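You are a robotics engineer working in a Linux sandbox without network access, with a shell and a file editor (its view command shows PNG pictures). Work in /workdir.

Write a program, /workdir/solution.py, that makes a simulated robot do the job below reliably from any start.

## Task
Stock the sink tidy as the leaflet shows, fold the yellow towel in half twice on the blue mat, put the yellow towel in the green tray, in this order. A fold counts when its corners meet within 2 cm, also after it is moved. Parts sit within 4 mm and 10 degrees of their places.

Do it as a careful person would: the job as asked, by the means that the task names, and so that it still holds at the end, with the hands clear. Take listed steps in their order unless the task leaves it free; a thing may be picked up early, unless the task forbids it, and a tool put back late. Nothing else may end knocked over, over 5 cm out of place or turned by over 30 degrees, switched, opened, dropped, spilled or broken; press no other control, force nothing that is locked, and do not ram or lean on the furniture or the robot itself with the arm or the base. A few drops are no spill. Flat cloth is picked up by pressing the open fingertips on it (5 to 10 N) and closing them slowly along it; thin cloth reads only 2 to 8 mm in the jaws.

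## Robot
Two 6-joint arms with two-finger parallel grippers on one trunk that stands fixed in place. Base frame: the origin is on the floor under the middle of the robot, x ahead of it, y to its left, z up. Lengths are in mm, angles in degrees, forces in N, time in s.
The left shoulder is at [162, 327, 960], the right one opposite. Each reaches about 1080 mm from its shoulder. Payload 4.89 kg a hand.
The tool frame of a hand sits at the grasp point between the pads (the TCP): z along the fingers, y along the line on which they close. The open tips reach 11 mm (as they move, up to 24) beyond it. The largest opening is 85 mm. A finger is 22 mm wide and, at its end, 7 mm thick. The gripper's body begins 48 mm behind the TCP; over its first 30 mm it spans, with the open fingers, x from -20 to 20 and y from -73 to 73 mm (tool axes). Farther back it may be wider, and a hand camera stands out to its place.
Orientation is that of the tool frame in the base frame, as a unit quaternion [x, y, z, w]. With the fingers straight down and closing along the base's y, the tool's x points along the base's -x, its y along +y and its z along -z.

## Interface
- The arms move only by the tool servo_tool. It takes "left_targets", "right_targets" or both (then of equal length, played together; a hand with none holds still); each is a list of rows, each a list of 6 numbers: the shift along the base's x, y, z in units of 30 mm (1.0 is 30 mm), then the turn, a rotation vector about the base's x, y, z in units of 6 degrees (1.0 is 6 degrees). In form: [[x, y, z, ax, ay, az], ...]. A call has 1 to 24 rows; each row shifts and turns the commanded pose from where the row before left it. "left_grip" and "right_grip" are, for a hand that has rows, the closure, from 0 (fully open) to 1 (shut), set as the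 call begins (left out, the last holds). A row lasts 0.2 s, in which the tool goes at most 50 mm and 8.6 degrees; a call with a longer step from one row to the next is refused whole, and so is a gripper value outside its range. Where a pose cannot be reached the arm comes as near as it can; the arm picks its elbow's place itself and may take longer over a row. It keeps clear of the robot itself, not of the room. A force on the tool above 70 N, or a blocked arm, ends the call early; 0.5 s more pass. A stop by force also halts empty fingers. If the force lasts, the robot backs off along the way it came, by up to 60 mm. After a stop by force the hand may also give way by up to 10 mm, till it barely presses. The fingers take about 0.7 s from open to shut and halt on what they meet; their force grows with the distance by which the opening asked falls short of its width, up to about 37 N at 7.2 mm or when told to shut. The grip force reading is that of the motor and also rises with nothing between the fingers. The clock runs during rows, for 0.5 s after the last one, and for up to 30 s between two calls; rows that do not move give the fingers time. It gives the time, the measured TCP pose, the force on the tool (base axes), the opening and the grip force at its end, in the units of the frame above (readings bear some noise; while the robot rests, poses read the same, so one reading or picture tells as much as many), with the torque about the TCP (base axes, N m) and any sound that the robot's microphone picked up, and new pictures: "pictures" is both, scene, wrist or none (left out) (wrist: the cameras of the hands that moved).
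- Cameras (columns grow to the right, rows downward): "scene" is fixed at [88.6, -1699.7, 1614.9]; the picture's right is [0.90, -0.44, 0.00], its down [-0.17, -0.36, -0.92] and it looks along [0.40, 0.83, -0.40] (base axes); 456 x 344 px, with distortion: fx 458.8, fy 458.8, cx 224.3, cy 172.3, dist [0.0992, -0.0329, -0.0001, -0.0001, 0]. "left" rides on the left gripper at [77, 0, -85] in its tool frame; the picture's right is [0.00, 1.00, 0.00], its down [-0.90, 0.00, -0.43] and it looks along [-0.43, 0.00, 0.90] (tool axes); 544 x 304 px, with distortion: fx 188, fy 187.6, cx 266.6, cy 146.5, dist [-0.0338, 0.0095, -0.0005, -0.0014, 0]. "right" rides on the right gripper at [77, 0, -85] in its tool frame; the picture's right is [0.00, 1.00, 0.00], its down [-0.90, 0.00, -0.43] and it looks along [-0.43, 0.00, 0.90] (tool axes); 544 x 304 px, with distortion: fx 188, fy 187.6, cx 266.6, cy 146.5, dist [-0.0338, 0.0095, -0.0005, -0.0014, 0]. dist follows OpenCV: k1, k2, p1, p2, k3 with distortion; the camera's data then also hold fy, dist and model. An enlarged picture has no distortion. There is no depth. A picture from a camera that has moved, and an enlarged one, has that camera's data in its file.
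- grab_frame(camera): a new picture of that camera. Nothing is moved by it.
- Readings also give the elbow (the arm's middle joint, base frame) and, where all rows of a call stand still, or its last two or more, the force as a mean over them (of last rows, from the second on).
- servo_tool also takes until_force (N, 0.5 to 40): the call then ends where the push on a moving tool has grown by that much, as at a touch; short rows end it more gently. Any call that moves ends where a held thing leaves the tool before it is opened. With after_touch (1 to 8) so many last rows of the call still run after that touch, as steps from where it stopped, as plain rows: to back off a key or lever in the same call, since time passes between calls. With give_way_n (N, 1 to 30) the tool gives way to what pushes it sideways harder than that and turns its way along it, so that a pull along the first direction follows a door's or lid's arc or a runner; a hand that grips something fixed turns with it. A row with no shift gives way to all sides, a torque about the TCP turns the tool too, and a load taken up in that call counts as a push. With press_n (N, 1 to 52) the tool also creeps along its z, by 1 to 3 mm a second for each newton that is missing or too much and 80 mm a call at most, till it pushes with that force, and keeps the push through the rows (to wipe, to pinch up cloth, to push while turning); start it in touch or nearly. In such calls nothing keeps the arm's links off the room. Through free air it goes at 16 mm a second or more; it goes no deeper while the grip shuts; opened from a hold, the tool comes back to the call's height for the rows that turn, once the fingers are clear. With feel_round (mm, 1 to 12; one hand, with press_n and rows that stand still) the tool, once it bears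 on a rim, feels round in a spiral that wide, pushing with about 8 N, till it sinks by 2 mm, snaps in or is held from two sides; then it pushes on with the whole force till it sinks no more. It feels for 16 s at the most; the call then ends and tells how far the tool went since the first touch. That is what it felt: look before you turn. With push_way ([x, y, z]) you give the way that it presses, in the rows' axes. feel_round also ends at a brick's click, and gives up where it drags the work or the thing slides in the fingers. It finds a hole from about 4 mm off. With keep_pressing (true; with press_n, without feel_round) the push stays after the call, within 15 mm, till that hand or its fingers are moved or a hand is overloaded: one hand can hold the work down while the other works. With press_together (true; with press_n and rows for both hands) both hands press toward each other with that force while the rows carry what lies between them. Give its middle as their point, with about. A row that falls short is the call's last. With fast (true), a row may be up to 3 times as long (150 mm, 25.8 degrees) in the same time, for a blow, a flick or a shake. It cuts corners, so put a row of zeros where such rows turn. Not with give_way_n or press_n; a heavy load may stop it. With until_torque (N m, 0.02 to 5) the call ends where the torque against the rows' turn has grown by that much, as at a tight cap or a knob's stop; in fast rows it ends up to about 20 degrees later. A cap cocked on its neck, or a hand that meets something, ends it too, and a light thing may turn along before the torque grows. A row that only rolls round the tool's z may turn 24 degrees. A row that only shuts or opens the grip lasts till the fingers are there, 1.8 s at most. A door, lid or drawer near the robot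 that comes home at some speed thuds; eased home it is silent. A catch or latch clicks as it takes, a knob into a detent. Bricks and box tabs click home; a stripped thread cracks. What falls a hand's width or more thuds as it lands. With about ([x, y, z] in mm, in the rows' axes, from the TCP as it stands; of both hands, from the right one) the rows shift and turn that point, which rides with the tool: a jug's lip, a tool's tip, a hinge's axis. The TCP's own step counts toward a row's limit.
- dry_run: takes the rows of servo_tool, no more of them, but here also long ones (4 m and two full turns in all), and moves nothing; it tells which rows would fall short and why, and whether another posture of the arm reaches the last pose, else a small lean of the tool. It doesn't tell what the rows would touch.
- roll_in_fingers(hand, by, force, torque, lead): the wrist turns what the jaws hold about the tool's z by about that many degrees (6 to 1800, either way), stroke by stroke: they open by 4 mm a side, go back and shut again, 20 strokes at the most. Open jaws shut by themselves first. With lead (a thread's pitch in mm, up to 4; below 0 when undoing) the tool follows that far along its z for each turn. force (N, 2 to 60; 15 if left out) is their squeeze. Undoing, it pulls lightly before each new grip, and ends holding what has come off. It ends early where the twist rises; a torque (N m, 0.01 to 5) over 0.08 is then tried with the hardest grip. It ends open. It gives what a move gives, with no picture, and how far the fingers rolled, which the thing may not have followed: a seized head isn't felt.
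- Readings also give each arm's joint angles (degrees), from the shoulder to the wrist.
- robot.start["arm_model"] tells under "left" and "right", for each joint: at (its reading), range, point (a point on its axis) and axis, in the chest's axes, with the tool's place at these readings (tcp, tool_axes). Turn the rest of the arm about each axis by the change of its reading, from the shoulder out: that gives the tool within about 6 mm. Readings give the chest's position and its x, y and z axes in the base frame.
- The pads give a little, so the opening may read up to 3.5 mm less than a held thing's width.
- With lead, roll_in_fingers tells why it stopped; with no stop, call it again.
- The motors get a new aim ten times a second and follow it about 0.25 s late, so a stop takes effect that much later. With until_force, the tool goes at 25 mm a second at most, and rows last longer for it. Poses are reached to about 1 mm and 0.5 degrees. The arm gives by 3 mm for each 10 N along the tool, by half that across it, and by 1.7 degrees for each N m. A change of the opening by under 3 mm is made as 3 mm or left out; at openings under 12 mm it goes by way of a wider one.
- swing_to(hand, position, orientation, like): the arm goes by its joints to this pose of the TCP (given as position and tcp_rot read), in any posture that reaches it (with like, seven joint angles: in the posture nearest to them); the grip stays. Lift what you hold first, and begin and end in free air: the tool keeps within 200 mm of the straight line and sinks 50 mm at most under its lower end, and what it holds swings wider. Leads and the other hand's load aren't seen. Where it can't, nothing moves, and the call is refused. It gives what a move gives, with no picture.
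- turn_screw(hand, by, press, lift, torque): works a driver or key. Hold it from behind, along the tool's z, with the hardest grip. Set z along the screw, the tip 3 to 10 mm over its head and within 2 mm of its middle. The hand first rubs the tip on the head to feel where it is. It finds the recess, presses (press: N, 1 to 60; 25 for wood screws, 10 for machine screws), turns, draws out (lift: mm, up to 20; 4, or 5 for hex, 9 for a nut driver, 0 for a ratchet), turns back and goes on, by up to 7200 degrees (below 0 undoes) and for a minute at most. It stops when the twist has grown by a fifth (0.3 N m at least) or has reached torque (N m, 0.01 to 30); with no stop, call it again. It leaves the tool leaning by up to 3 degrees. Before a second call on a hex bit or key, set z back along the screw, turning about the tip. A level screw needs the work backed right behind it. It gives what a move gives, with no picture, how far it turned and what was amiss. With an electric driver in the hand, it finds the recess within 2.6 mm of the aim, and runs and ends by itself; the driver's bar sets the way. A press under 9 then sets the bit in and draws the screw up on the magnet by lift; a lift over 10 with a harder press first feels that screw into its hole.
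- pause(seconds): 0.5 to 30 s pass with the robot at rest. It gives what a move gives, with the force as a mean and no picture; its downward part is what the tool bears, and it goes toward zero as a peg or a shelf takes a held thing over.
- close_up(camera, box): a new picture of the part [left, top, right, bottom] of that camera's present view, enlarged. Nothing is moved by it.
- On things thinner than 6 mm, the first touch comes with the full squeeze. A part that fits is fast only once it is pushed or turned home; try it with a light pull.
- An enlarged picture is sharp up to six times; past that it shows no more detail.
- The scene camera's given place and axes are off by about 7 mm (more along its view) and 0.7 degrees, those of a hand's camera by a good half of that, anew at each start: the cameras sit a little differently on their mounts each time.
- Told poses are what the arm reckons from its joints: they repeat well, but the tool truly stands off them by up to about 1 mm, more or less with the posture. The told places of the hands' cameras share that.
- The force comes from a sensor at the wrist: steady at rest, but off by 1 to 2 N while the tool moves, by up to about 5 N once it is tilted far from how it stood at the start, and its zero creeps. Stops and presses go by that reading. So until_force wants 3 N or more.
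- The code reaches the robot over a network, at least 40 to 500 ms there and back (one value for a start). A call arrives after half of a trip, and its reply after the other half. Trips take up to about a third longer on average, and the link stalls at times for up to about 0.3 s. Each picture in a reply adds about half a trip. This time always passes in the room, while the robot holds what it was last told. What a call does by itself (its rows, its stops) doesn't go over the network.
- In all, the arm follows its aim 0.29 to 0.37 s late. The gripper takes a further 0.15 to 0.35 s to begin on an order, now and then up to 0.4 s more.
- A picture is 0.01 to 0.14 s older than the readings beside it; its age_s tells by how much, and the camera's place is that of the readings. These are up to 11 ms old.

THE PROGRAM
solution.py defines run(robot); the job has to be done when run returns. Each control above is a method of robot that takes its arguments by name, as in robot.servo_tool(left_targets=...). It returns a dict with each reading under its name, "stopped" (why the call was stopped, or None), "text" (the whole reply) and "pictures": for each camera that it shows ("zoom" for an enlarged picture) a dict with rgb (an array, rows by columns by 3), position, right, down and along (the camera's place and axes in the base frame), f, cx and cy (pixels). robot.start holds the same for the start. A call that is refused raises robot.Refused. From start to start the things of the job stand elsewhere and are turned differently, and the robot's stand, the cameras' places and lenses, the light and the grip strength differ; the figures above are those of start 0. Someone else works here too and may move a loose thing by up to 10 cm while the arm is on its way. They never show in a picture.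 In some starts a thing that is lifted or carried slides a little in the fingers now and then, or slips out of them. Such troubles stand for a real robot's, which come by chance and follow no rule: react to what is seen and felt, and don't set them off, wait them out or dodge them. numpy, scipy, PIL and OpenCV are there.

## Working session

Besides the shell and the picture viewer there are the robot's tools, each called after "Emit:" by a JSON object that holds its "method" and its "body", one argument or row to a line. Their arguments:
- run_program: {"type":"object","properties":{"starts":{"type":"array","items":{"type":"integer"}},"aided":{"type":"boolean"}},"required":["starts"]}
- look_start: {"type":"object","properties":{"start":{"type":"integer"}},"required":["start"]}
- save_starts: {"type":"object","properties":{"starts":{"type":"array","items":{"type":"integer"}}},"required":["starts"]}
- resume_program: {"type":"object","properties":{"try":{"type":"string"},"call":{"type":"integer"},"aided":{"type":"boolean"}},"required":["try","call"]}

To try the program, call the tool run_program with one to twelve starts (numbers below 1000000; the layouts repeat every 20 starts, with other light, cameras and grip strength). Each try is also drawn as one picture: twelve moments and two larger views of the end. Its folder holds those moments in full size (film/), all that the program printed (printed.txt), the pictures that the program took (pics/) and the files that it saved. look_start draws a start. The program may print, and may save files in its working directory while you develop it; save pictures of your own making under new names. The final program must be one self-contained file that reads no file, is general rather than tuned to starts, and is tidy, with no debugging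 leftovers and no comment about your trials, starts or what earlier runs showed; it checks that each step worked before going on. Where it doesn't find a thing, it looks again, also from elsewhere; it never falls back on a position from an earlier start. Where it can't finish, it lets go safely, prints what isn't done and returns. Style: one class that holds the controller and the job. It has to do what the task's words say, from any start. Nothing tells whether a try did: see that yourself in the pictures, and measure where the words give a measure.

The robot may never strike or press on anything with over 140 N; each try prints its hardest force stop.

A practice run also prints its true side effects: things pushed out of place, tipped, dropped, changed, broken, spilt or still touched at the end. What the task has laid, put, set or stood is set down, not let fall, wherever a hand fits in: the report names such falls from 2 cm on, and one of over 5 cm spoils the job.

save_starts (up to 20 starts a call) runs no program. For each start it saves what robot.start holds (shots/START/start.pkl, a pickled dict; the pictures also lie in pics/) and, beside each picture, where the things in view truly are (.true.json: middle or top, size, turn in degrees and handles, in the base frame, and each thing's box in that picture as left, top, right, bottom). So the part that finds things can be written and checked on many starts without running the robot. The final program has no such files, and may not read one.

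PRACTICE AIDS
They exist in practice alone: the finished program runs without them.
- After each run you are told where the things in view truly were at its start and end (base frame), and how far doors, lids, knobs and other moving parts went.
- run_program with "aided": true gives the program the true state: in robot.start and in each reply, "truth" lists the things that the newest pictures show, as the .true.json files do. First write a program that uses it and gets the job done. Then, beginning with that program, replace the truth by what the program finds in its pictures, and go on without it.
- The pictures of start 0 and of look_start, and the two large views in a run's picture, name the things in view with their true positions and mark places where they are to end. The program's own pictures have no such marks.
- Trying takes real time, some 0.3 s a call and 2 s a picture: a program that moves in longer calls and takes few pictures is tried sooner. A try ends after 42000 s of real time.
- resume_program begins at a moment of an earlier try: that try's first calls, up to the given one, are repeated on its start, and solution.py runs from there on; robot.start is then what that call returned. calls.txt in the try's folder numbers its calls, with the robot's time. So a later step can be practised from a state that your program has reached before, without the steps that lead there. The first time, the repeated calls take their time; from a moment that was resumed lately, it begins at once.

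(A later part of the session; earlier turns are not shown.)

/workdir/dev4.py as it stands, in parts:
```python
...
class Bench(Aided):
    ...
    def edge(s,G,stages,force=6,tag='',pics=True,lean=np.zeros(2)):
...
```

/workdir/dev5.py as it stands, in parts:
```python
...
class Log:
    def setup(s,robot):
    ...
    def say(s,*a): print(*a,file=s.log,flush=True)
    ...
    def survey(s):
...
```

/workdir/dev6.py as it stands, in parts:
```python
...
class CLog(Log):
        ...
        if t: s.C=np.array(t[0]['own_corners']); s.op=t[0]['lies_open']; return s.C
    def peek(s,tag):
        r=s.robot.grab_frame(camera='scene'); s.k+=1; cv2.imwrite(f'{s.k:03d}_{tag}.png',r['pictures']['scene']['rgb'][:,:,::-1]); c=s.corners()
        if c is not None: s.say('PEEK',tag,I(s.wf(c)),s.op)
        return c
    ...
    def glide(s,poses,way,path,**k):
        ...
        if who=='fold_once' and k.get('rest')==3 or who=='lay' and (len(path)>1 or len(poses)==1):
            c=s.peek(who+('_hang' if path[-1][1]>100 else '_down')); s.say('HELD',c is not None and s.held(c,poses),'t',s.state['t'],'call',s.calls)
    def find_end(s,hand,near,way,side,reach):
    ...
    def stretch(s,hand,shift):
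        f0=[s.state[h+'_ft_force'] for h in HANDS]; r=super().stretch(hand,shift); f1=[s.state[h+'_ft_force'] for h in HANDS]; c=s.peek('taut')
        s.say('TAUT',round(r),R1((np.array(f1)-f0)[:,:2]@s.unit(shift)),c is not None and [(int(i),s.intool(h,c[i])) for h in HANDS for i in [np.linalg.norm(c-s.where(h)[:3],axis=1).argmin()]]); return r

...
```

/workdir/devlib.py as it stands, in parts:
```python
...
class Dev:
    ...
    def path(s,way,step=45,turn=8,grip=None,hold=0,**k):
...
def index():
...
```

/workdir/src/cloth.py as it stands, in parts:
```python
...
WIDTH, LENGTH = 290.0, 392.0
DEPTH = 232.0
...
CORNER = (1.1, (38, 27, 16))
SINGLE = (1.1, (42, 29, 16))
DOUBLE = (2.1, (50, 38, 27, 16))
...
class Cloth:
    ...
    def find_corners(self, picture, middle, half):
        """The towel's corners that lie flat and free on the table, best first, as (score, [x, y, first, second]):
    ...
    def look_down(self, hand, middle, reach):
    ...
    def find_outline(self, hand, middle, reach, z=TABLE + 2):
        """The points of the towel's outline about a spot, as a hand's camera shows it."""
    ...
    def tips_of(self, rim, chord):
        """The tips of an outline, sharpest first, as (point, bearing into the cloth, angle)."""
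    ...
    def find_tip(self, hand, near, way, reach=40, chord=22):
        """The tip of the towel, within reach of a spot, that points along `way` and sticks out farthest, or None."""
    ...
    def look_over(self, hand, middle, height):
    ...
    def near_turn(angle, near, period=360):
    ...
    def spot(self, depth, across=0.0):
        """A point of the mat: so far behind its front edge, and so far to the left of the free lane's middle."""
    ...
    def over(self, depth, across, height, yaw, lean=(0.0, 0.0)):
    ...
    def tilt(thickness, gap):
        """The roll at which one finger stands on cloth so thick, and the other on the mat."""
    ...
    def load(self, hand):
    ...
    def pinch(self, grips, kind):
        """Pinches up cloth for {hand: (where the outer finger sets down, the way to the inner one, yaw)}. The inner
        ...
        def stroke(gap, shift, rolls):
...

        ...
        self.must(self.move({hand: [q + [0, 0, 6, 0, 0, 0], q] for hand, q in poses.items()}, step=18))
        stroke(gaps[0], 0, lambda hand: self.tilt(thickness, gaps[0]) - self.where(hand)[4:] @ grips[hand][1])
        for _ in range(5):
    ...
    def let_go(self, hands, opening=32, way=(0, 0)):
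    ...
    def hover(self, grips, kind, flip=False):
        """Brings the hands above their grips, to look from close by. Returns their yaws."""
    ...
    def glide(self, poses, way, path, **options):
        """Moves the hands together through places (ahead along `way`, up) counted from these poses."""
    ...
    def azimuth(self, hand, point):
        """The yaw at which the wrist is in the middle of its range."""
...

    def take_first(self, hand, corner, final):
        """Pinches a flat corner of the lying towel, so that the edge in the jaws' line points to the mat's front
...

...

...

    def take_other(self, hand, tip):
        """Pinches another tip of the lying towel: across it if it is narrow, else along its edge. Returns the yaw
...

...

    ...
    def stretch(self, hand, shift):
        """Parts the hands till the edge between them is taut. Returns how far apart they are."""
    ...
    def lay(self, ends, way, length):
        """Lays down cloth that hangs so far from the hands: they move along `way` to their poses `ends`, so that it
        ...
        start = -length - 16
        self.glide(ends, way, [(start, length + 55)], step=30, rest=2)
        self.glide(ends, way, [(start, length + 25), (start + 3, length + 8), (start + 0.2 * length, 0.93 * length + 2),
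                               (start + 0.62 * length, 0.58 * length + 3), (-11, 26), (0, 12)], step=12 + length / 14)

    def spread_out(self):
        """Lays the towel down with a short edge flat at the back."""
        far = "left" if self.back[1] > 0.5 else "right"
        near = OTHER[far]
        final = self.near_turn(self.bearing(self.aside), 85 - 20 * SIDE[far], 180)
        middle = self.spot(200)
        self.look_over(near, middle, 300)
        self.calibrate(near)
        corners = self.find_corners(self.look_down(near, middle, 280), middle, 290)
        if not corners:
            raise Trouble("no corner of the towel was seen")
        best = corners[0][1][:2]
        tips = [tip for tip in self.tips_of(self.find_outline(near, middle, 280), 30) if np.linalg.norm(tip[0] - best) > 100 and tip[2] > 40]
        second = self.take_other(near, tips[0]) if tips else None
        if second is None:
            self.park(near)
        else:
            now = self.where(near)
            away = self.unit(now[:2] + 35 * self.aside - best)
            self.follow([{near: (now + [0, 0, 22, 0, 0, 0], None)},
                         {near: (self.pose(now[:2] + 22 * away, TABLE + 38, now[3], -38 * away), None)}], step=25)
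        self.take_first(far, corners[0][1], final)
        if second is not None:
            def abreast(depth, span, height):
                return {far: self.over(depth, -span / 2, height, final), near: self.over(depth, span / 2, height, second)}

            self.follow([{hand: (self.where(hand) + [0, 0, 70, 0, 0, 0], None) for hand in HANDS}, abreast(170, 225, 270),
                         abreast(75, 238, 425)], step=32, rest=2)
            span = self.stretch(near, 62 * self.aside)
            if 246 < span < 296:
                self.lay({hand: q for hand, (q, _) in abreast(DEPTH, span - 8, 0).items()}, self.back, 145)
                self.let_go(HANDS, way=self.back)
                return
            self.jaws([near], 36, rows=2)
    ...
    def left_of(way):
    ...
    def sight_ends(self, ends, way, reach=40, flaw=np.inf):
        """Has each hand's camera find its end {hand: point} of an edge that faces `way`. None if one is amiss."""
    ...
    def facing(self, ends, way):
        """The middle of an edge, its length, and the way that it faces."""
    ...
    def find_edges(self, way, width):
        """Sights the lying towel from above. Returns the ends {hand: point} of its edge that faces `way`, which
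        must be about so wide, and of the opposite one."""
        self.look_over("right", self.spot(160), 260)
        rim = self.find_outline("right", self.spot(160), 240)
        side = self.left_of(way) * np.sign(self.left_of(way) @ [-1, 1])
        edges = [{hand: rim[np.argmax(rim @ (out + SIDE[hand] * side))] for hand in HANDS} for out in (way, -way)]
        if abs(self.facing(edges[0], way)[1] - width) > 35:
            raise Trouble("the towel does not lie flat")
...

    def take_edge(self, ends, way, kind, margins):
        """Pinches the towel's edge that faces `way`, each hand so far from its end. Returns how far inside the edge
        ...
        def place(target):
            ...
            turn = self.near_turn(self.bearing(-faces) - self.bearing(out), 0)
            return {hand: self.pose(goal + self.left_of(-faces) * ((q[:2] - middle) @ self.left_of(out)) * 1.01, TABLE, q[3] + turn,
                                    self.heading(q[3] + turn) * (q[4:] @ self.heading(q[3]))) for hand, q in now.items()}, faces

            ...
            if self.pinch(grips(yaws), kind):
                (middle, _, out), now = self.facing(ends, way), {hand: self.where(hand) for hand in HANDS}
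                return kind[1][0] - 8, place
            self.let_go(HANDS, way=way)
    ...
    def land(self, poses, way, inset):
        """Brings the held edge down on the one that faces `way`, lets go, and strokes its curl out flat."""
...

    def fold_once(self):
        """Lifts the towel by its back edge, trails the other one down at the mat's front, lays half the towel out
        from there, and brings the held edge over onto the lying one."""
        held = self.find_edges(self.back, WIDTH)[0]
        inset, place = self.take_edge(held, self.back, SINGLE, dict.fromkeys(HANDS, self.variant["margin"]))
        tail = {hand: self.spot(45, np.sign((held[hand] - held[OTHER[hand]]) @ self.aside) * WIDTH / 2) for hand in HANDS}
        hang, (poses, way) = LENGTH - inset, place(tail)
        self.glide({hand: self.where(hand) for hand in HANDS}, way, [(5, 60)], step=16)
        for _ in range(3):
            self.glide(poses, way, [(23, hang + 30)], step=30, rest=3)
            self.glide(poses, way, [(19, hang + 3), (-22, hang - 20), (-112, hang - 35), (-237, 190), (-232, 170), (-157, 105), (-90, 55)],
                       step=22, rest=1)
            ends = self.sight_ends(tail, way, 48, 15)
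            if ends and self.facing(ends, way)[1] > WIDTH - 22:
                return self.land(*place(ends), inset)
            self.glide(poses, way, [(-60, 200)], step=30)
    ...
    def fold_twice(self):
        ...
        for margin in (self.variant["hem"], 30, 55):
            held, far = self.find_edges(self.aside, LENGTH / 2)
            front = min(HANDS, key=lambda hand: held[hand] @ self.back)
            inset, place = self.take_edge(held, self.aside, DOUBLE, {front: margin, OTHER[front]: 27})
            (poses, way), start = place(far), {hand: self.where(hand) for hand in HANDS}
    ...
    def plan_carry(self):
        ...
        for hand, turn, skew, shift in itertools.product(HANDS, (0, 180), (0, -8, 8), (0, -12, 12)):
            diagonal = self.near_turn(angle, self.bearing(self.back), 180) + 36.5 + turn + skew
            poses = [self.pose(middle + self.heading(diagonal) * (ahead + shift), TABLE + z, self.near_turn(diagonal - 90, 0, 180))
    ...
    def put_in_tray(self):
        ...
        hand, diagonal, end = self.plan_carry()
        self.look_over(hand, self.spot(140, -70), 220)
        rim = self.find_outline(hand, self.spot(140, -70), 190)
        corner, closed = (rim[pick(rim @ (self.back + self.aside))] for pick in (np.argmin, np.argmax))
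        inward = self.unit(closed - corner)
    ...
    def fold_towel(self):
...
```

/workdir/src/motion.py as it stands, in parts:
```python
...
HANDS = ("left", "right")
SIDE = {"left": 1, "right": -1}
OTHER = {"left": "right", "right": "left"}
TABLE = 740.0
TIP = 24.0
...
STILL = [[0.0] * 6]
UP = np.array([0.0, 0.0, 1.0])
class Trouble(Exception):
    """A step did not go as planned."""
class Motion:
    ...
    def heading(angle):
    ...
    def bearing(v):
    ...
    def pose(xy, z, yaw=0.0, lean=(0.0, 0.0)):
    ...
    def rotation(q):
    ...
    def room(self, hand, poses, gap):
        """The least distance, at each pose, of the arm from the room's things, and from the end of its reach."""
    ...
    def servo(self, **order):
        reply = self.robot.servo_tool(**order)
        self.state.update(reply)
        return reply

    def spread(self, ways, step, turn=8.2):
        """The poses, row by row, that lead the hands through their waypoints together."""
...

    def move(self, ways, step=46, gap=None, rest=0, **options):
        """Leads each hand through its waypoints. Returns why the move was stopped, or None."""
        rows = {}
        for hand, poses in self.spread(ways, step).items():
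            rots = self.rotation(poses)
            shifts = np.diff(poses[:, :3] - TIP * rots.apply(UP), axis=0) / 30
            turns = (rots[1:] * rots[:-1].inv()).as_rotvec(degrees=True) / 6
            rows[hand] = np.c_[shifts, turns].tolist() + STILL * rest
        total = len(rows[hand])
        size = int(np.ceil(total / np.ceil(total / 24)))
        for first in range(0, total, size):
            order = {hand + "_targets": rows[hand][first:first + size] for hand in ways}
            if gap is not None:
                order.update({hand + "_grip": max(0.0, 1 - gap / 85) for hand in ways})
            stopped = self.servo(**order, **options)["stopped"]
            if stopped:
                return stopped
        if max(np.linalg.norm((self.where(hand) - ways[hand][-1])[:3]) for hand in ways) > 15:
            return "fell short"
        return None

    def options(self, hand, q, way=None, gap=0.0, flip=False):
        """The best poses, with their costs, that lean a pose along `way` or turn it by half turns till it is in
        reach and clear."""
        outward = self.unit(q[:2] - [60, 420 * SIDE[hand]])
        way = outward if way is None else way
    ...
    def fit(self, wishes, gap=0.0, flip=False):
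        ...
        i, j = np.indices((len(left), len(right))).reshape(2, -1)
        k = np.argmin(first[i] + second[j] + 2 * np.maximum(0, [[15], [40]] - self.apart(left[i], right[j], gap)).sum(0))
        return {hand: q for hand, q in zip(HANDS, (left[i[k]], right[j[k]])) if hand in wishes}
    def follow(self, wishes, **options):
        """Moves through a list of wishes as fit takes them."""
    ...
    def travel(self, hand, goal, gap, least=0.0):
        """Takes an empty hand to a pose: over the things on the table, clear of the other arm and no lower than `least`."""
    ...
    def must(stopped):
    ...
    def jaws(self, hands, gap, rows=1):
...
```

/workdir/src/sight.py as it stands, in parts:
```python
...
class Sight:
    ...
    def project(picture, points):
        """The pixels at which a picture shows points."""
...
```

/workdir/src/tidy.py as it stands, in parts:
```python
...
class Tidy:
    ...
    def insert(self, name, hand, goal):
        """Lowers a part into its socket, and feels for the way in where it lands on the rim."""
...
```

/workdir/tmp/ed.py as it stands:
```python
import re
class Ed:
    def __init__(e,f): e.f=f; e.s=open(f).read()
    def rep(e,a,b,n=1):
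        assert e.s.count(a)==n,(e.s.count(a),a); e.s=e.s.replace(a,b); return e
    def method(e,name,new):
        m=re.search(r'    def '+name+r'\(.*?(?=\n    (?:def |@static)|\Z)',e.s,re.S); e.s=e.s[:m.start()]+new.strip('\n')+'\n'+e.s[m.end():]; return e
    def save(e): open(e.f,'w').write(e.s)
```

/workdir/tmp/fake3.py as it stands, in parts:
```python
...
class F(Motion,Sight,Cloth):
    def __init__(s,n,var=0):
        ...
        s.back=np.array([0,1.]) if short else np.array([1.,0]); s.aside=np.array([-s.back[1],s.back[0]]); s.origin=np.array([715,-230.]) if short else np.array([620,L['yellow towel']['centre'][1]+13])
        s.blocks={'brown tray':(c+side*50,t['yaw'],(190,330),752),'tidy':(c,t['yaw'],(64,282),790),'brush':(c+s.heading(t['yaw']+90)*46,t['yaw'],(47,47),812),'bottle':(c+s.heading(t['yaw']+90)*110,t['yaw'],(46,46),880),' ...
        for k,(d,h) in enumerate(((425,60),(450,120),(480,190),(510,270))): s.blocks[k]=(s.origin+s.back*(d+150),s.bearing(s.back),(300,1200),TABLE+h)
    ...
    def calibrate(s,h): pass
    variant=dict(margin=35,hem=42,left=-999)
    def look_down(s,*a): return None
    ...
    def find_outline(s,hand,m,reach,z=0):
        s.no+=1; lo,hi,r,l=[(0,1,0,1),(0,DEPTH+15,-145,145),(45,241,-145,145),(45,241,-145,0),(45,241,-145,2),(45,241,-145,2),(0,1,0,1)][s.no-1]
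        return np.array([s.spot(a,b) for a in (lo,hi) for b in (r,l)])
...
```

```bash
cd /workdir; cp src/cloth.py tmp/cloth_F.py
cat > tmp/e2.py <<'E'
from ed import Ed
e=Ed('/workdir/src/motion.py')
e.rep('''        reply = self.robot.servo_tool(**order)
        self.state.update(reply)
        return reply
''','''        self.state.update(self.robot.servo_tool(**order))
        return self.state
''')
e.method('move','''
    def move(self, ways, step=46, gap=None, rest=0, **options):
        """Leads each hand through its waypoints. Returns why the move was stopped, or None. It goes on where the
        robot only takes something to have left the fingers: the opening tells that better."""
        plan = self.spread(ways, step)
        while True:
            count = len(plan[next(iter(ways))]) - 1
            size = int(np.ceil((count + rest) / np.ceil((count + rest) / 24)))
            order = {} if gap is None else {hand + "_grip": max(0.0, 1 - gap / 85) for hand in ways}
            for hand, poses in plan.items():
                rots = self.rotation(poses)
                shifts = np.diff(poses[:, :3] - TIP * rots.apply(UP), axis=0) / 30
                turns = (rots[1:] * rots[:-1].inv()).as_rotvec(degrees=True) / 6
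                order[hand + "_targets"] = (np.c_[shifts, turns].tolist() + STILL * rest)[:size]
            stopped = self.servo(**order, **options)["stopped"]
            if stopped and "left the tool" in stopped:
                row = np.argmin(sum(np.linalg.norm(poses[:size + 1] - self.where(hand), axis=1) for hand, poses in plan.items()))
                plan = self.spread({hand: poses[min(row + 1, count):] for hand, poses in plan.items()}, step + 1)
            elif stopped:
                return stopped
            elif size < count:
                plan = {hand: poses[size:] for hand, poses in plan.items()}
            else:
                return "fell short" if max(np.linalg.norm((self.where(hand) - ways[hand][-1])[:3]) for hand in ways) > 15 else None
''')
e.rep('''        if stopped:
            raise Trouble("a move ended early''','''        if stopped and "left the tool" not in stopped:
            raise Trouble("a move ended early''')
e.save()
e=Ed('/workdir/src/cloth.py')
e.method('take_first','''
    def corner_grip(self, hand, corner, final):
        """The grip on a flat corner after which the edge in the jaws' line points to the mat's front once the
        hand's yaw is `final`."""
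        second, arm = (corner[2] + corner[3]) / 2 + 45, corner[:2] - [60, 420 * SIDE[hand]]
        skew = np.clip(self.near_turn(self.bearing(arm) + 90 - second, 0, 180), -15, 15) * np.clip(np.linalg.norm(arm) / 50 - 18, 0, 1)
        inward = self.heading(second + skew)
        yaw = self.near_turn(final + second + skew - self.bearing(-self.back), self.azimuth(hand, corner))
        return {hand: (corner[:2] + (12 + skew / 3) * self.heading(corner[2]) - (4 + abs(skew) / 5) * inward, inward, yaw)}

    def take_first(self, hand, corner, final, also={}):
        """Pinches a flat corner of the lying towel."""
        def grip(corner):
            return self.corner_grip(hand, corner, final)

        def best(middle, half, picture):
            return next((place for score, place in self.find_corners(picture, middle, half)
                         if score > 0.7 and abs(grip(place)[hand][2] - self.azimuth(hand, place)) < 170), None)

        for _ in range(5):
            self.hover(grip(corner), CORNER)
            seen = best(corner[:2], 70, self.look_down(hand, corner[:2], 75))
            if seen is None:
                self.follow([{hand: (self.where(hand) + [0, 0, 130, 0, 0, 0], None)}], rest=1)
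                corner = best(corner[:2], 190, self.look_down(hand, corner[:2], 190))
                if corner is None:
                    break
            elif self.pinch(grip(seen), CORNER):
                return
            else:
                self.let_go([hand], 36)
        raise Trouble("no corner of the towel could be taken")
''')
e.method('take_other','''
    def straddle(self, hand, tip, other):
        """Sets the open jaws round a narrow tip of the towel, leaning clear of the other hand's pose. Returns the
        yaw that turns the tip's root towards the other hand in the hang, or None."""
        yaw = self.near_turn(tip[1], self.azimuth(hand, tip[0]), 180)
        self.travel(hand, self.options(hand, self.pose(tip[0], TABLE + 80, yaw))[0][0], 38)
        tip = self.find_tip(hand, tip[0], -self.heading(tip[1]), 30, 30)
        if tip is None:
            return None
        V = self.variant
        axis = tip[1] + (tip[2] / 2 - 8) * V["press"]
        yaw, way = self.near_turn(axis, yaw, 180), self.heading(axis)
        pitches = np.arange(-40, 41, 4.0)
        point = tip[0] + V["depth"] * way - V["press"] * 4 * self.left_of(way)
        poses = np.array([self.pose(point, TABLE + 1.5 + 11 * abs(np.sin(np.radians(pitch))), yaw, pitch * way) for pitch in pitches])
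        apart = self.apart(*((poses, other[None]) if hand == "left" else (other[None], poses)), 38)
        goal = poses[np.argmin(np.abs(pitches) + 4 * np.maximum(0, [[22], [10], [10]] - np.array([apart, *self.room(hand, poses, 38)])).sum(0))]
        self.must(self.move({hand: [goal + [0, 0, 60, 0, 0, 0]]}, gap=16 if V["press"] else 38))
        self.must(self.move({hand: [goal + [0, 0, 15, 0, 0, 0], goal + [0, 0, V["press"], 0, 0, 0]]}, step=16))
        if V["press"]:
            inward = -self.left_of(way)
            self.move({hand: [goal + [*inward * 11, 0, 0, 0, 0]]}, step=4, gap=38, rest=1)
            self.waiting = {hand: (None, inward, yaw)}
        return yaw + self.near_turn(self.bearing(self.back) - axis, 0) + V["turn"]
''')
e.method('spread_out','''
    def spread_out(self):
        """Lays the towel out flat towards the robot, with one end over the table's front edge."""
        far = "left" if self.back[1] > 0.5 else "right"
        near = OTHER[far]
        final = self.near_turn(self.bearing(self.aside), 85 - 20 * SIDE[far], 180)
        middle, front = self.spot(200), -50 - 100 * abs(self.back[0])
        self.look_over(near, middle, 300)
        self.calibrate(near)
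        corners = self.find_corners(self.look_down(near, middle, 280), middle, 290)
        if not corners:
            raise Trouble("no corner of the towel was seen")
        best = corners[0][1]
        tips = [tip for tip in self.tips_of(self.find_outline(near, middle, 280), 30) if np.linalg.norm(tip[0] - best[:2]) > 100 and tip[2] > 40]
        other = self.options(far, self.pose(best, TABLE, self.corner_grip(far, best, final)[far][2]))[0][0]
        second = self.straddle(near, tips[0], other) if tips else None
        if second is None:
            raise Trouble("no second tip")
        self.take_first(far, best, final)
        if not self.variant["press"]:
            self.jaws([near], 0)

        def abreast(depth, span, height):
            return {far: self.over(depth, -span / 2, height, final), near: self.over(depth, span / 2, height, second)}

        self.follow([{hand: (self.where(hand) + [0, 0, 70, 0, 0, 0], None) for hand in HANDS}, abreast(220, 225, 270),
                     abreast(front + 388, 242, 420)], step=36, rest=1)
        span = self.stretch(near, 60 * self.aside)
        if not 246 < span < 300:
            raise Trouble("not the short edge")
        self.lay({hand: q for hand, (q, _) in abreast(front, span - 8, 0).items()}, -self.back, 372)
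        self.let_go(HANDS, way=-self.back)
''')
e.rep('''        self.glide(ends, way, [(start, length + 55)], step=30, rest=2)
        self.glide(ends, way, [(start, length + 25), ''','''        self.glide(ends, way, [(start, length + 45)], step=30, rest=1)
        self.glide(ends, way, [(start, length + 25), ''')
e.rep('''        stroke(gaps[0], 0, lambda hand: self.tilt(thickness, gaps[0]) - self.where''','''        grips = {**grips, **vars(self).pop("waiting", {})}
        free = {hand: free.get(hand, self.load(hand)) for hand in grips}
        stroke(gaps[0], 0, lambda hand: self.tilt(thickness, gaps[0]) - self.where''')
e.rep("def take_edge(self, ends, way, kind, margins):","def take_edge(self, ends, way, kind, margins, width=0):")
e.rep('''            return {hand: self.pose(goal + self.left_of(-faces) * ((q[:2] - middle) @ self.left_of(out)) * 1.01, TABLE, q[3] + turn,
''','''            sides = {hand: (q[:2] - middle) @ self.left_of(out) for hand, q in now.items()}
            return {hand: self.pose(goal + self.left_of(-faces) * (sides[hand] + np.sign(sides[hand]) * slack / 2), TABLE, q[3] + turn,
''')
e.rep('''                (middle, _, out), now = self.facing(ends, way), {hand: self.where(hand) for hand in HANDS}
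''','''                (middle, length, out), now = self.facing(ends, way), {hand: self.where(hand) for hand in HANDS}
                slack = max(width - length, 1)
''')
e.method('fold_once','''
    def fold_once(self):
        """Lifts the towel by its back edge, which draws the other one up on the mat, and turns the held edge over
        onto that."""
        held = self.find_edges(self.back, WIDTH)[0]
        inset, place = self.take_edge(held, self.back, SINGLE, dict.fromkeys(HANDS, self.variant["margin"]), WIDTH)
        tail = {hand: self.spot(40, np.sign((held[hand] - held[OTHER[hand]]) @ self.aside) * WIDTH / 2) for hand in HANDS}
        poses, way = place(tail)
        start = (sum(self.where(hand) - poses[hand] for hand in HANDS) / 2)[:2] @ way
        self.glide(poses, way, [(start - 8, 45), (-237, 190), (-232, 170), (-157, 105), (-90, 55)], step=24, rest=1)
        ends = self.sight_ends(tail, way, 60)
        if not ends:
            raise Trouble("the towel's lower half did not lie flat")
        self.land(*place(ends), inset)
''')
e.rep("if abs(self.facing(edges[0], way)[1] - width) > 35:","if abs(self.facing(edges[0], way)[1] - width) > 70:")
e.rep('''        self.look_over("right", self.spot(160), 260)
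        rim = self.find_outline("right", self.spot(160), 240)''','''        self.look_over("right", self.spot(170), 260)
        rim = self.find_outline("right", self.spot(170), 240)''')
e.rep('''            held, far = self.find_edges(self.aside, LENGTH / 2)''','''            side = self.variant["side"] * self.aside
            held, far = self.find_edges(side, LENGTH / 2)''')
e.rep("self.take_edge(held, self.aside, DOUBLE, {front: margin, OTHER[front]: 27})","self.take_edge(held, side, DOUBLE, {front: margin, OTHER[front]: 20})")
e.rep("+ 36.5 + turn + skew","+ 36.5 * self.variant[\"side\"] + turn + skew")
e.rep('''        self.look_over(hand, self.spot(140, -70), 220)
        rim = self.find_outline(hand, self.spot(140, -70), 190)
        corner, closed = (rim[pick(rim @ (self.back + self.aside))] for pick in (np.argmin, np.argmax))''','''        side = self.variant["side"]
        self.look_over(hand, self.spot(140, -70 * side), 220)
        rim = self.find_outline(hand, self.spot(140, -70 * side), 190)
        corner, closed = (rim[pick(rim @ (self.back + side * self.aside))] for pick in (np.argmin, np.argmax))''')
e.save()
e=Ed('/workdir/tmp/fake3.py')
e.rep("variant=dict(margin=35,hem=42,left=-999)","variant=dict(margin=16,hem=26,left=-999,side=int(__import__('os').environ.get('S',1)),press=0,depth=10,turn=int(__import__('os').environ.get('T',-30)))")
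e.rep("[(0,1,0,1),(0,DEPTH+15,-145,145),(45,241,-145,145),(45,241,-145,0),(45,241,-145,2),(45,241,-145,2),(0,1,0,1)][s.no-1]","[(0,1,0,1),(0,322-100*s.back[0],-145,145),(40,236,-145,145),(40,236,-145,0),*[(40,236,-145,2) if s.variant['side']>0 else (40,236,-2,145)]*2,(0,1,0,1)][s.no-1]")
e.save()
E
cd tmp; python3 e2.py; python3 fake3.py 0:0:v | cut -c1-190
```

```text
0:0:v lane [760, -125] free 32 t 164 ('right', 58.5)
     look_over/park/travel {'r': [430, -470, 1090, 0, 0, 0]} [[405, 349]] 333 []
     look_over/view/travel {'l': [786, -67, 1040, -90, 7, -5]} [[255, 19]] 333 []
     spread_out/straddle/travel {'l': [784, -105, 820, 4, 0, 0]} [[135, 19]] 353 []
     spread_out/straddle {'l': [794, -104, 807, 4, 28, 2]} [[109, 23]] 324 []
     spread_out/straddle {'l': [794, -104, 747, 4, 28, 2]} [[49, 109]] 323 []
     take_first/hover/travel {'r': [932, -103, 822, 174, 8, 0]} [[82, 22]] 45 []
     take_first/pinch/travel {'r': [932, -103, 792, 174, 4, -2]} [[62, 7]] 50 []
     spread_out/take_first/pinch {'r': [932, -103, 760, 174, 4, -2]} [[46, 7]] 47 []
     spread_out/take_first/pinch {'r': [932, -103, 742, 174, 4, -2]} [[42, 10]] 37 []
     spread_out/take_first/pinch {'r': [931, -118, 746, 174, 3, -5]} [[43, 11]] 38 []
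     spread_out/follow {'l': [858, -4, 1160, -30, 21, -11], 'r': [858, -246, 1160, 90, 12, 3]} [[49, 14], [44, 11]] 35 []
     spread_out/stretch {'l': [858, 29, 1160, -30, 21, -11]} [[304, 16]] 179 []
     lay/glide/follow {'l': [858, 8, 1157, -30, 21, -11], 'r': [858, -258, 1157, 90, 8, 2]} [[303, 22], [293, 15]] 203 []
     lay/glide/follow {'l': [470, 8, 752, -30, 0, 0], 'r': [470, -258, 752, 90, 0, 0]} [[67, 13], [67, 15]] 179 []
     spread_out/let_go {'l': [455, 8, 842, -30, 0, 0], 'r': [455, -258, 842, 90, 0, 0]} [[67, 339], [67, 266]] 179 []
     look_over/park/travel {'l': [430, 470, 1090, 0, 0, 0]} [[157, 339]] 179 []
     look_over/view/travel {'r': [790, -103, 1000, -90, 0, 0]} [[157, 67]] 389 []
     take_edge/hover/travel {'r': [826, -254, 821, -90, -1, 0]} [[94, 67]] 414 []
     take_edge/hover/travel {'l': [826, 4, 821, -90, -1, 0]} [[65, 40]] 116 []
     take_edge/pinch/travel {'l': [826, 4, 791, -90, -1, 0]} [[59, 40]] 114 []
     take_edge/pinch/travel {'r': [826, -254, 791, -90, -1, 0]} [[76, 127]] 114 []
     fold_once/take_edge/pinch {'l': [826, 4, 759, -90, -1, 0], 'r': [826, -254, 759, -90, -1, 0]} [[49, 44], [69, 132]] 116 []
     fold_once/take_edge/pinch {'l': [826, 4, 741, -90, -1, 0], 'r': [826, -254, 741, -90, -1, 0]} [[43, 47], [55, 135]] 116 []
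     fold_once/take_edge/pinch {'l': [808, 4, 745, -90, -5, 0], 'r': [808, -254, 745, -90, -5, 0]} [[43, 51], [54, 139]] 116 []
     fold_once/glide/follow {'l': [750, 4, 795, -90, 0, 0], 'r': [750, -254, 795, -90, 0, 0]} [[43, 18], [57, 38]] 116 []
     land/glide/follow {'l': [694, 4, 753, -90, 0, 0], 'r': [694, -254, 753, -90, 0, 0]} [[39, 115], [68, 212]] 117 []
     fold_once/land/follow {'l': [654, 4, 830, -90, 0, 0], 'r': [654, -254, 830, -90, 0, 0]} [[39, 168], [68, 246]] 117 []
     look_over/park/travel {'l': [430, 470, 1090, 0, 0, 0]} [[98, 190]] 117 []
     look_over/view/travel {'r': [790, -103, 1000, -90, 0, 0]} [[144, 67]] 414 []
     take_edge/hover/travel {'r': [836, 0, 821, 0, 0, -2]} [[54, 30]] 395 []
     take_edge/hover/travel {'l': [694, 0, 825, 0, 20, -2]} [[64, 238]] 40 []
     take_edge/pinch/travel {'l': [694, 0, 795, 0, 20, -2]} [[47, 238]] 40 []
     take_edge/pinch/travel {'r': [836, 0, 791, 0, 0, -2]} [[36, 30]] 40 []
     fold_twice/take_edge/pinch {'l': [694, 0, 763, 0, 20, -2], 'r': [836, 0, 759, 0, 0, -2]} [[34, 242], [35, 34]] 40 []
     fold_twice/take_edge/pinch {'l': [694, 0, 745, 0, 20, -2], 'r': [836, 0, 741, 0, 0, -2]} [[25, 244], [23, 37]] 40 []
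     fold_twice/take_edge/pinch {'l': [694, -22, 749, 0, 20, -7], 'r': [836, -22, 745, 0, 0, -7]} [[51, 243], [43, 38]] 40 []
     fold_twice/glide/follow {'l': [694, -79, 814, 0, 20, 0], 'r': [836, -79, 814, 0, -4, -2]} [[44, 184], [37, 38]] 38 []
     fold_twice/glide/follow {'l': [694, -189, 794, 0, 20, 0], 'r': [836, -189, 794, 0, -4, -1]} [[104, 107], [108, 50]] 48 []
     land/glide/follow {'l': [694, -228, 753, 0, 20, 0], 'r': [836, -228, 753, 0, -4, -1]} [[63, 79], [67, 91]] 48 []
     fold_twice/land/follow {'l': [694, -268, 830, 0, 20, 0], 'r': [836, -268, 830, 0, -4, -1]} [[63, 42], [49, 104]] 48 []
     look_over/park/travel {'l': [430, 470, 1090, 0, 0, 0]} [[133, 42]] 48 []
     look_over/view/travel {'r': [834, -430, 1020, -90, 0, 0]} [[74, 79]] 451 []
     look_over/park/travel {'l': [430, 470, 1090, 0, 0, 0]} [[405, 349]] 464 []
     look_over/view/travel {'r': [760, -184, 960, -90, 0, 0]} [[231, 79]] 426 []
     put_in_tray/hover/travel {'r': [681, -254, 821, -53, 3, 2]} [[133, 136]] 426 []
     put_in_tray/pinch/travel {'r': [678, -257, 791, -53, 3, 2]} [[103, 291]] 438 []
     put_in_tray/pinch {'r': [678, -257, 759, -53, 3, 2]} [[71, 300]] 441 []
     put_in_tray/pinch {'r': [678, -257, 741, -53, 3, 2]} [[53, 305]] 443 []
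     put_in_tray/pinch {'r': [698, -242, 745, -53, 9, 7]} [[49, 316]] 445 []
     put_in_tray/glide/follow {'r': [778, -182, 1000, -53, 0, 0]} [[51, 104]] 428 []
     lay/glide/follow {'r': [900, -350, 983, -32, 0, 0]} [[191, 30]] 428 []
     lay/glide/follow {'r': [792, -525, 760, -32, 0, 0]} [[23, 30]] 460 []
     put_in_tray/let_go {'r': [784, -538, 850, -32, 0, 0]} [[23, 176]] 469 []
     look_over/park/travel {'l': [430, 470, 1090, 0, 0, 0]} [[405, 349]] 469 []
     look_over/view/travel {'r': [834, -438, 990, -90, 0, 0]} [[113, 91]] 464 []
```

```bash
cd /workdir; sed -i 's/\[\[15\], \[40\]\]/[[10], [22]]/' src/motion.py; cd tmp; S=1 T=90 python3 fake3.py 0 1 2 3 4 5 6 7 11 13 15 18 | cut -c1-200; echo ---; S=-1 T=-150 python3 fake3.py 0 1 2 3 4 5 6 7 11 13 15 18 | cut -c1-200;  S=-1 python3 fake3.py 1:0:v | grep -E "fold_twice|lay" | cut -c1-190; S=1 python3 fake3.py 1:0:v | grep -E "fold_twice/take" | cut -c1-190
```

```text
3 lane [665, -90] free 33 t 164 ('right', 144.5)
     take_first/hover/travel {'l': [657, 87, 823, 70, 4, 7]} [[-1, 202]] 32 [('l', 3, 0)]
     spread_out/follow {'l': [786, 108, 1160, 0, 4, -2], 'r': [544, 108, 1160, 180, 0, 0]} [[9, 13], [57, 54]] -24 []
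     lay/glide/follow {'l': [798, -280, 752, 0, 20, -19], 'r': [518, -284, 752, 180, -12, -3]} [[46, 14], [36, -9]] 24 []
     spread_out/let_go {'l': [798, -295, 842, 0, 23, -22], 'r': [505, -303, 842, 180, -31, -9]} [[46, 19], [36, -11]] -6 []
     look_over/park/travel {'l': [430, 470, 1090, 0, 0, 0]} [[24, 23]] -6 []
     look_over/view/travel {'r': [643, -60, 1000, 0, 0, 0]} [[69, -10]] 365 []
     fold_once/take_edge/pinch {'l': [531, 76, 761, 0, -8, -1], 'r': [794, 76, 759, 0, 0, -1]} [[-9, 310], [63, 32]] 42 [('l', 'bottle', 14), ('l', 3, 19)]
     fold_once/take_edge/pinch {'l': [531, 76, 743, 0, -8, -1], 'r': [794, 76, 741, 0, 0, -1]} [[-18, 315], [55, 35]] 42 [('l', 'bottle', 14), ('l', 3, 19)]
     fold_once/take_edge/pinch {'l': [531, 58, 747, 0, -8, -5], 'r': [794, 58, 745, 0, 0, -5]} [[-20, 316], [54, 38]] 42 [('l', 'bottle', 14), ('l', 3, 19)]
     fold_once/glide/follow {'l': [530, -100, 795, 0, -8, 0], 'r': [794, -100, 795, 0, 0, 0]} [[-20, 193], [57, 21]] 23 [('l', 'bottle', 14), ('l', 3, 19)]
6 lane [670, -90] free 33 t 163 ('right', 123.5)
     take_first/hover/travel {'l': [657, 87, 823, 70, 4, 7]} [[-1, 202]] 32 [('l', 3, 0)]
     spread_out/follow {'l': [791, 108, 1160, 0, 7, -3], 'r': [549, 108, 1160, 180, 3, 3]} [[9, 22], [57, 66]] -24 []
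     lay/glide/follow {'l': [804, -280, 752, 0, 20, -19], 'r': [523, -284, 752, 180, -12, -3]} [[46, 12], [63, -9]] 24 []
     spread_out/let_go {'l': [804, -295, 842, 0, 23, -22], 'r': [508, -303, 842, 180, -27, -7]} [[46, 16], [63, -11]] 10 []
     look_over/view/travel {'r': [648, -60, 1000, 0, 0, 0]} [[132, -10]] 365 []
     fold_once/take_edge/pinch {'l': [536, 76, 761, 0, -8, -1], 'r': [799, 76, 759, 0, 0, -1]} [[-8, 305], [57, 28]] 42 [('l', 3, 19)]
     fold_once/take_edge/pinch {'l': [536, 76, 743, 0, -8, -1], 'r': [799, 76, 741, 0, 0, -1]} [[-18, 311], [55, 31]] 42 [('l', 3, 19)]
     fold_once/take_edge/pinch {'l': [536, 58, 747, 0, -8, -5], 'r': [799, 58, 745, 0, 0, -5]} [[-16, 312], [54, 34]] 42 [('l', 3, 19)]
     fold_once/glide/follow {'l': [535, -100, 795, 0, -8, 0], 'r': [800, -100, 795, 0, 0, 0]} [[-15, 189], [56, 17]] 27 [('l', 3, 19)]
11 lane [760, -120] free 17 t 163 ('right', 21.5)
     fold_twice/land/follow {'l': [694, -263, 830, 0, 16, 0], 'r': [836, -263, 830, 0, -4, -1]} [[-2, 35], [34, 103]] 24 [('l', 'green tray', 4)]
15 lane [760, -4] free 7 t 163 ('right', 12.5)
     take_edge/pinch/travel {'l': [694, 121, 796, 0, 28, -2]} [[32, 333]] 3 []
     fold_twice/take_edge/pinch {'l': [694, 121, 746, 0, 28, -2], 'r': [844, 121, 744, 0, 16, -2]} [[19, 335], [1, 25]] 16 [('r', 'brush', 2)]
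18 lane [660, -90] free 31 t 164 ('right', 113.5)
     take_first/hover/travel {'l': [657, 87, 823, 70, 4, 7]} [[-1, 202]] 32 [('l', 3, 0)]
     spread_out/follow {'l': [781, 108, 1160, 0, 4, -2], 'r': [539, 108, 1160, 180, 0, 0]} [[9, 17], [57, 57]] -24 []
     lay/glide/follow {'l': [794, -280, 752, 0, 17, -17], 'r': [513, -284, 752, 180, -11, -3]} [[50, 13], [63, -9]] 25 []
     spread_out/let_go {'l': [794, -295, 842, 0, 20, -19], 'r': [500, -303, 842, 180, -31, -9]} [[50, 9], [63, -11]] -9 []
     look_over/park/travel {'l': [430, 470, 1090, 0, 0, 0]} [[48, 13]] -9 []
     look_over/view/travel {'r': [638, -60, 1000, 0, 0, 0]} [[114, -10]] 364 []
     fold_once/take_edge/pinch {'l': [526, 76, 761, 0, -8, -1], 'r': [789, 76, 759, 0, 0, -1]} [[-8, 314], [67, 36]] 42 [('l', 'bottle', 14), ('l', 3, 19)]
     fold_once/take_edge/pinch {'l': [526, 76, 743, 0, -8, -1], 'r': [789, 76, 741, 0, 0, -1]} [[-18, 320], [55, 39]] 42 [('l', 'bottle', 14), ('l', 3, 19)]
     fold_once/take_edge/pinch {'l': [526, 58, 747, 0, -8, -5], 'r': [789, 58, 745, 0, 0, -5]} [[-17, 320], [54, 42]] 42 [('l', 'bottle', 14), ('l', 3, 19)]
     fold_once/glide/follow {'l': [525, -100, 795, 0, -8, 0], 'r': [790, -100, 795, 0, 0, 0]} [[-15, 196], [57, 25]] 28 [('l', 'bottle', 14), ('l', 3, 19)]
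---
3 lane [665, -90] free 33 t 167 ('right', 267.5)
     take_first/hover/travel {'l': [657, 87, 823, 70, 4, 7]} [[-1, 202]] 32 [('l', 3, 0)]
     spread_out/follow {'l': [786, 108, 1160, 0, 4, -2], 'r': [544, 108, 1160, -60, 0, 0]} [[9, 13], [57, 54]] -12 []
     fold_once/take_edge/pinch {'l': [531, 76, 761, 0, -8, -1], 'r': [794, 76, 759, 0, 0, -1]} [[-9, 310], [63, 32]] 42 [('l', 'bottle', 14), ('l', 3, 19)]
     fold_once/take_edge/pinch {'l': [531, 76, 743, 0, -8, -1], 'r': [794, 76, 741, 0, 0, -1]} [[-18, 315], [55, 35]] 42 [('l', 'bottle', 14), ('l', 3, 19)]
     fold_once/take_edge/pinch {'l': [531, 58, 747, 0, -8, -5], 'r': [794, 58, 745, 0, 0, -5]} [[-20, 316], [54, 38]] 42 [('l', 'bottle', 14), ('l', 3, 19)]
     fold_once/glide/follow {'l': [530, -100, 795, 0, -8, 0], 'r': [794, -100, 795, 0, 0, 0]} [[-20, 193], [57, 21]] 23 [('l', 'bottle', 14), ('l', 3, 19)]
     take_edge/hover/travel {'l': [790, -14, 821, -90, -2, 0]} [[1, 43]] 62 [('l', 3, 0)]
6 lane [670, -90] free 33 t 167 ('right', 230.5)
     take_first/hover/travel {'l': [657, 87, 823, 70, 4, 7]} [[-1, 202]] 32 [('l', 3, 0)]
     spread_out/follow {'l': [791, 108, 1160, 0, 7, -3], 'r': [549, 108, 1160, -60, 3, 3]} [[9, 22], [57, 71]] -12 []
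     fold_once/take_edge/pinch {'l': [536, 76, 761, 0, -8, -1], 'r': [799, 76, 759, 0, 0, -1]} [[-8, 305], [57, 28]] 42 [('l', 3, 19)]
     fold_once/take_edge/pinch {'l': [536, 76, 743, 0, -8, -1], 'r': [799, 76, 741, 0, 0, -1]} [[-18, 311], [55, 31]] 42 [('l', 3, 19)]
     fold_once/take_edge/pinch {'l': [536, 58, 747, 0, -8, -5], 'r': [799, 58, 745, 0, 0, -5]} [[-16, 312], [54, 34]] 42 [('l', 3, 19)]
     fold_once/glide/follow {'l': [535, -100, 795, 0, -8, 0], 'r': [800, -100, 795, 0, 0, 0]} [[-15, 189], [56, 17]] 27 [('l', 3, 19)]
     take_edge/hover/travel {'l': [795, -14, 821, -90, -2, 0]} [[1, 39]] 62 [('l', 3, 0)]
18 lane [660, -90] free 31 t 166 ('right', 220.5)
     take_first/hover/travel {'l': [657, 87, 823, 70, 4, 7]} [[-1, 202]] 32 [('l', 3, 0)]
     spread_out/follow {'l': [781, 108, 1160, 0, 4, -2], 'r': [539, 108, 1160, -60, 0, 0]} [[9, 17], [57, 57]] -12 []
     fold_once/take_edge/pinch {'l': [526, 76, 761, 0, -8, -1], 'r': [789, 76, 759, 0, 0, -1]} [[-8, 314], [67, 36]] 42 [('l', 'bottle', 14), ('l', 3, 19)]
     fold_once/take_edge/pinch {'l': [526, 76, 743, 0, -8, -1], 'r': [789, 76, 741, 0, 0, -1]} [[-18, 320], [55, 39]] 42 [('l', 'bottle', 14), ('l', 3, 19)]
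     fold_once/take_edge/pinch {'l': [526, 58, 747, 0, -8, -5], 'r': [789, 58, 745, 0, 0, -5]} [[-17, 320], [54, 42]] 42 [('l', 'bottle', 14), ('l', 3, 19)]
     fold_once/glide/follow {'l': [525, -100, 795, 0, -8, 0], 'r': [790, -100, 795, 0, 0, 0]} [[-15, 196], [57, 25]] 28 [('l', 'bottle', 14), ('l', 3, 19)]
     take_edge/hover/travel {'l': [785, -14, 821, -90, -2, 0]} [[1, 48]] 62 [('l', 3, 0)]
     lay/glide/follow {'r': [1049, 32, 760, 131, 51, 23]} [[-1, 6]] 422 [('r', 'green tray', 0)]
     put_in_tray/let_go {'r': [1058, 41, 850, 131, 55, 25]} [[-1, 5]] 422 [('r', 'green tray', 0)]
     lay/glide/follow {'l': [858, 20, 1157, -30, 21, -11], 'r': [858, -248, 1157, 90, 8, 2]} [[297, 27], [293, 13]] 202 []
     lay/glide/follow {'l': [470, 20, 752, -30, 0, 0], 'r': [470, -248, 752, 90, 0, 0]} [[67, 17], [67, 13]] 179 []
     fold_twice/take_edge/pinch {'l': [691, -239, 761, 0, 8, 2], 'r': [831, -239, 761, 0, -8, 2]} [[73, 27], [69, 93]] 9 []
     fold_twice/take_edge/pinch {'l': [691, -239, 743, 0, 8, 2], 'r': [831, -239, 743, 0, -8, 2]} [[55, 30], [55, 97]] 9 []
     fold_twice/take_edge/pinch {'l': [691, -217, 747, 0, 8, 7], 'r': [831, -217, 747, 0, -8, 7]} [[53, 31], [53, 99]] 9 []
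     fold_twice/glide/follow {'l': [691, -160, 814, 0, 8, 0], 'r': [831, -160, 814, 0, -12, -1]} [[56, 31], [56, 46]] 9 []
     fold_twice/glide/follow {'l': [691, -50, 794, 0, 11, -2], 'r': [831, -50, 794, 0, -8, 0]} [[102, 89], [99, 24]] 31 []
     fold_twice/land/follow {'l': [691, 29, 830, 0, 11, -2], 'r': [831, 29, 830, 0, -1, 4]} [[22, 193], [22, 14]] 22 []
     lay/glide/follow {'r': [923, -504, 983, 68, 4, 0]} [[164, 27]] 403 []
     lay/glide/follow {'r': [732, -429, 760, 68, 0, 0]} [[23, 14]] 465 []
     fold_twice/take_edge/pinch {'l': [694, 11, 762, 0, 16, -2], 'r': [836, 11, 759, 0, 0, -2]} [[34, 235], [29, 29]] 25 []
     fold_twice/take_edge/pinch {'l': [694, 11, 744, 0, 16, -2], 'r': [836, 11, 741, 0, 0, -2]} [[25, 237], [17, 32]] 25 []
     fold_twice/take_edge/pinch {'l': [694, -11, 748, 0, 16, -7], 'r': [836, -11, 745, 0, 0, -7]} [[51, 237], [36, 33]] 25 []
```

```bash
cd /workdir; cat > tmp/e3.py <<'E'
from ed import Ed
e=Ed('/workdir/dev6.py')
e.rep('''    def peek(s,tag):
        r=s.robot.grab_frame(camera='scene'); s.k+=1; cv2.imwrite(f'{s.k:03d}_{tag}.png',r['pictures']['scene']['rgb'][:,:,::-1]); c=s.corners()
''','''    def peek(s,tag,p=None,half=230):
        if p is None: im=s.robot.grab_frame(camera='scene')['pictures']['scene']
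        else:
            S=s.robot.start['pictures']['scene']; u=s.project(S,np.array(p,float)); r=half*S['f']/np.linalg.norm(np.array(p)-S['position'])
            b=np.clip([u[0]-r,u[1]-r,u[0]+r,u[1]+r],0,[455,343,455,343]); im=s.robot.close_up(camera='scene',box=[int(x) for x in b])['pictures']['zoom']
        s.k+=1; cv2.imwrite(f'{s.k:03d}_{tag}.png',im['rgb'][:,:,::-1]); c=s.corners()
''')
e.rep("c=s.peek('taut')","c=s.peek('taut',(s.where('left')+s.where('right'))[:3]/2-[0,0,190])")
e.rep("c=s.peek(who+('_hang' if path[-1][1]>100 else '_down'))","c=s.peek(who+('_hang' if path[-1][1]>100 else '_down'),[*s.spot(50),780] if len(poses)>1 else s.where(next(iter(poses)))[:3]-[0,0,60],300 if len(poses)>1 else 200)")
e.save()
E
cd tmp; python3 e3.py; cd ..; cat > solution.py <<'E'
import sys; sys.path.insert(0,'/workdir')
from dev6 import *
class Job(CLog,Motion,Sight,Tidy,Cloth): pass
V=[(0,10,-90),(0,10,-30),(0,10,30),(0,10,90),(0,16,-90),(0,16,0),(0,16,90),(0,5,-30),(0,10,-150),(1,9,-90),(1,14,-90),(1,18,-90)]
def run(robot):
    j=Job(); j.setup(robot); k=index(); j.variant=dict(zip(('press','depth','turn'),V[k]),margin=(16,22)[k%2],hem=(26,36)[k//2%2],left=-999,side=(1,-1)[k%3==1]); j.say('VAR',j.variant)
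    try:
        j.survey(); b=j.blocks['brown tray']; j.blocks['things']=(b[0],b[1],(300,150),812); j.fold_towel(); print('done',j.variant)
    except Exception as e:
        j.say('FAIL',traceback.format_exc()[-900:]); print('FAIL',repr(e)[:90]); j.peek('fail')
E
rm -f tmp/idx/*
```

```text
(no output)
```

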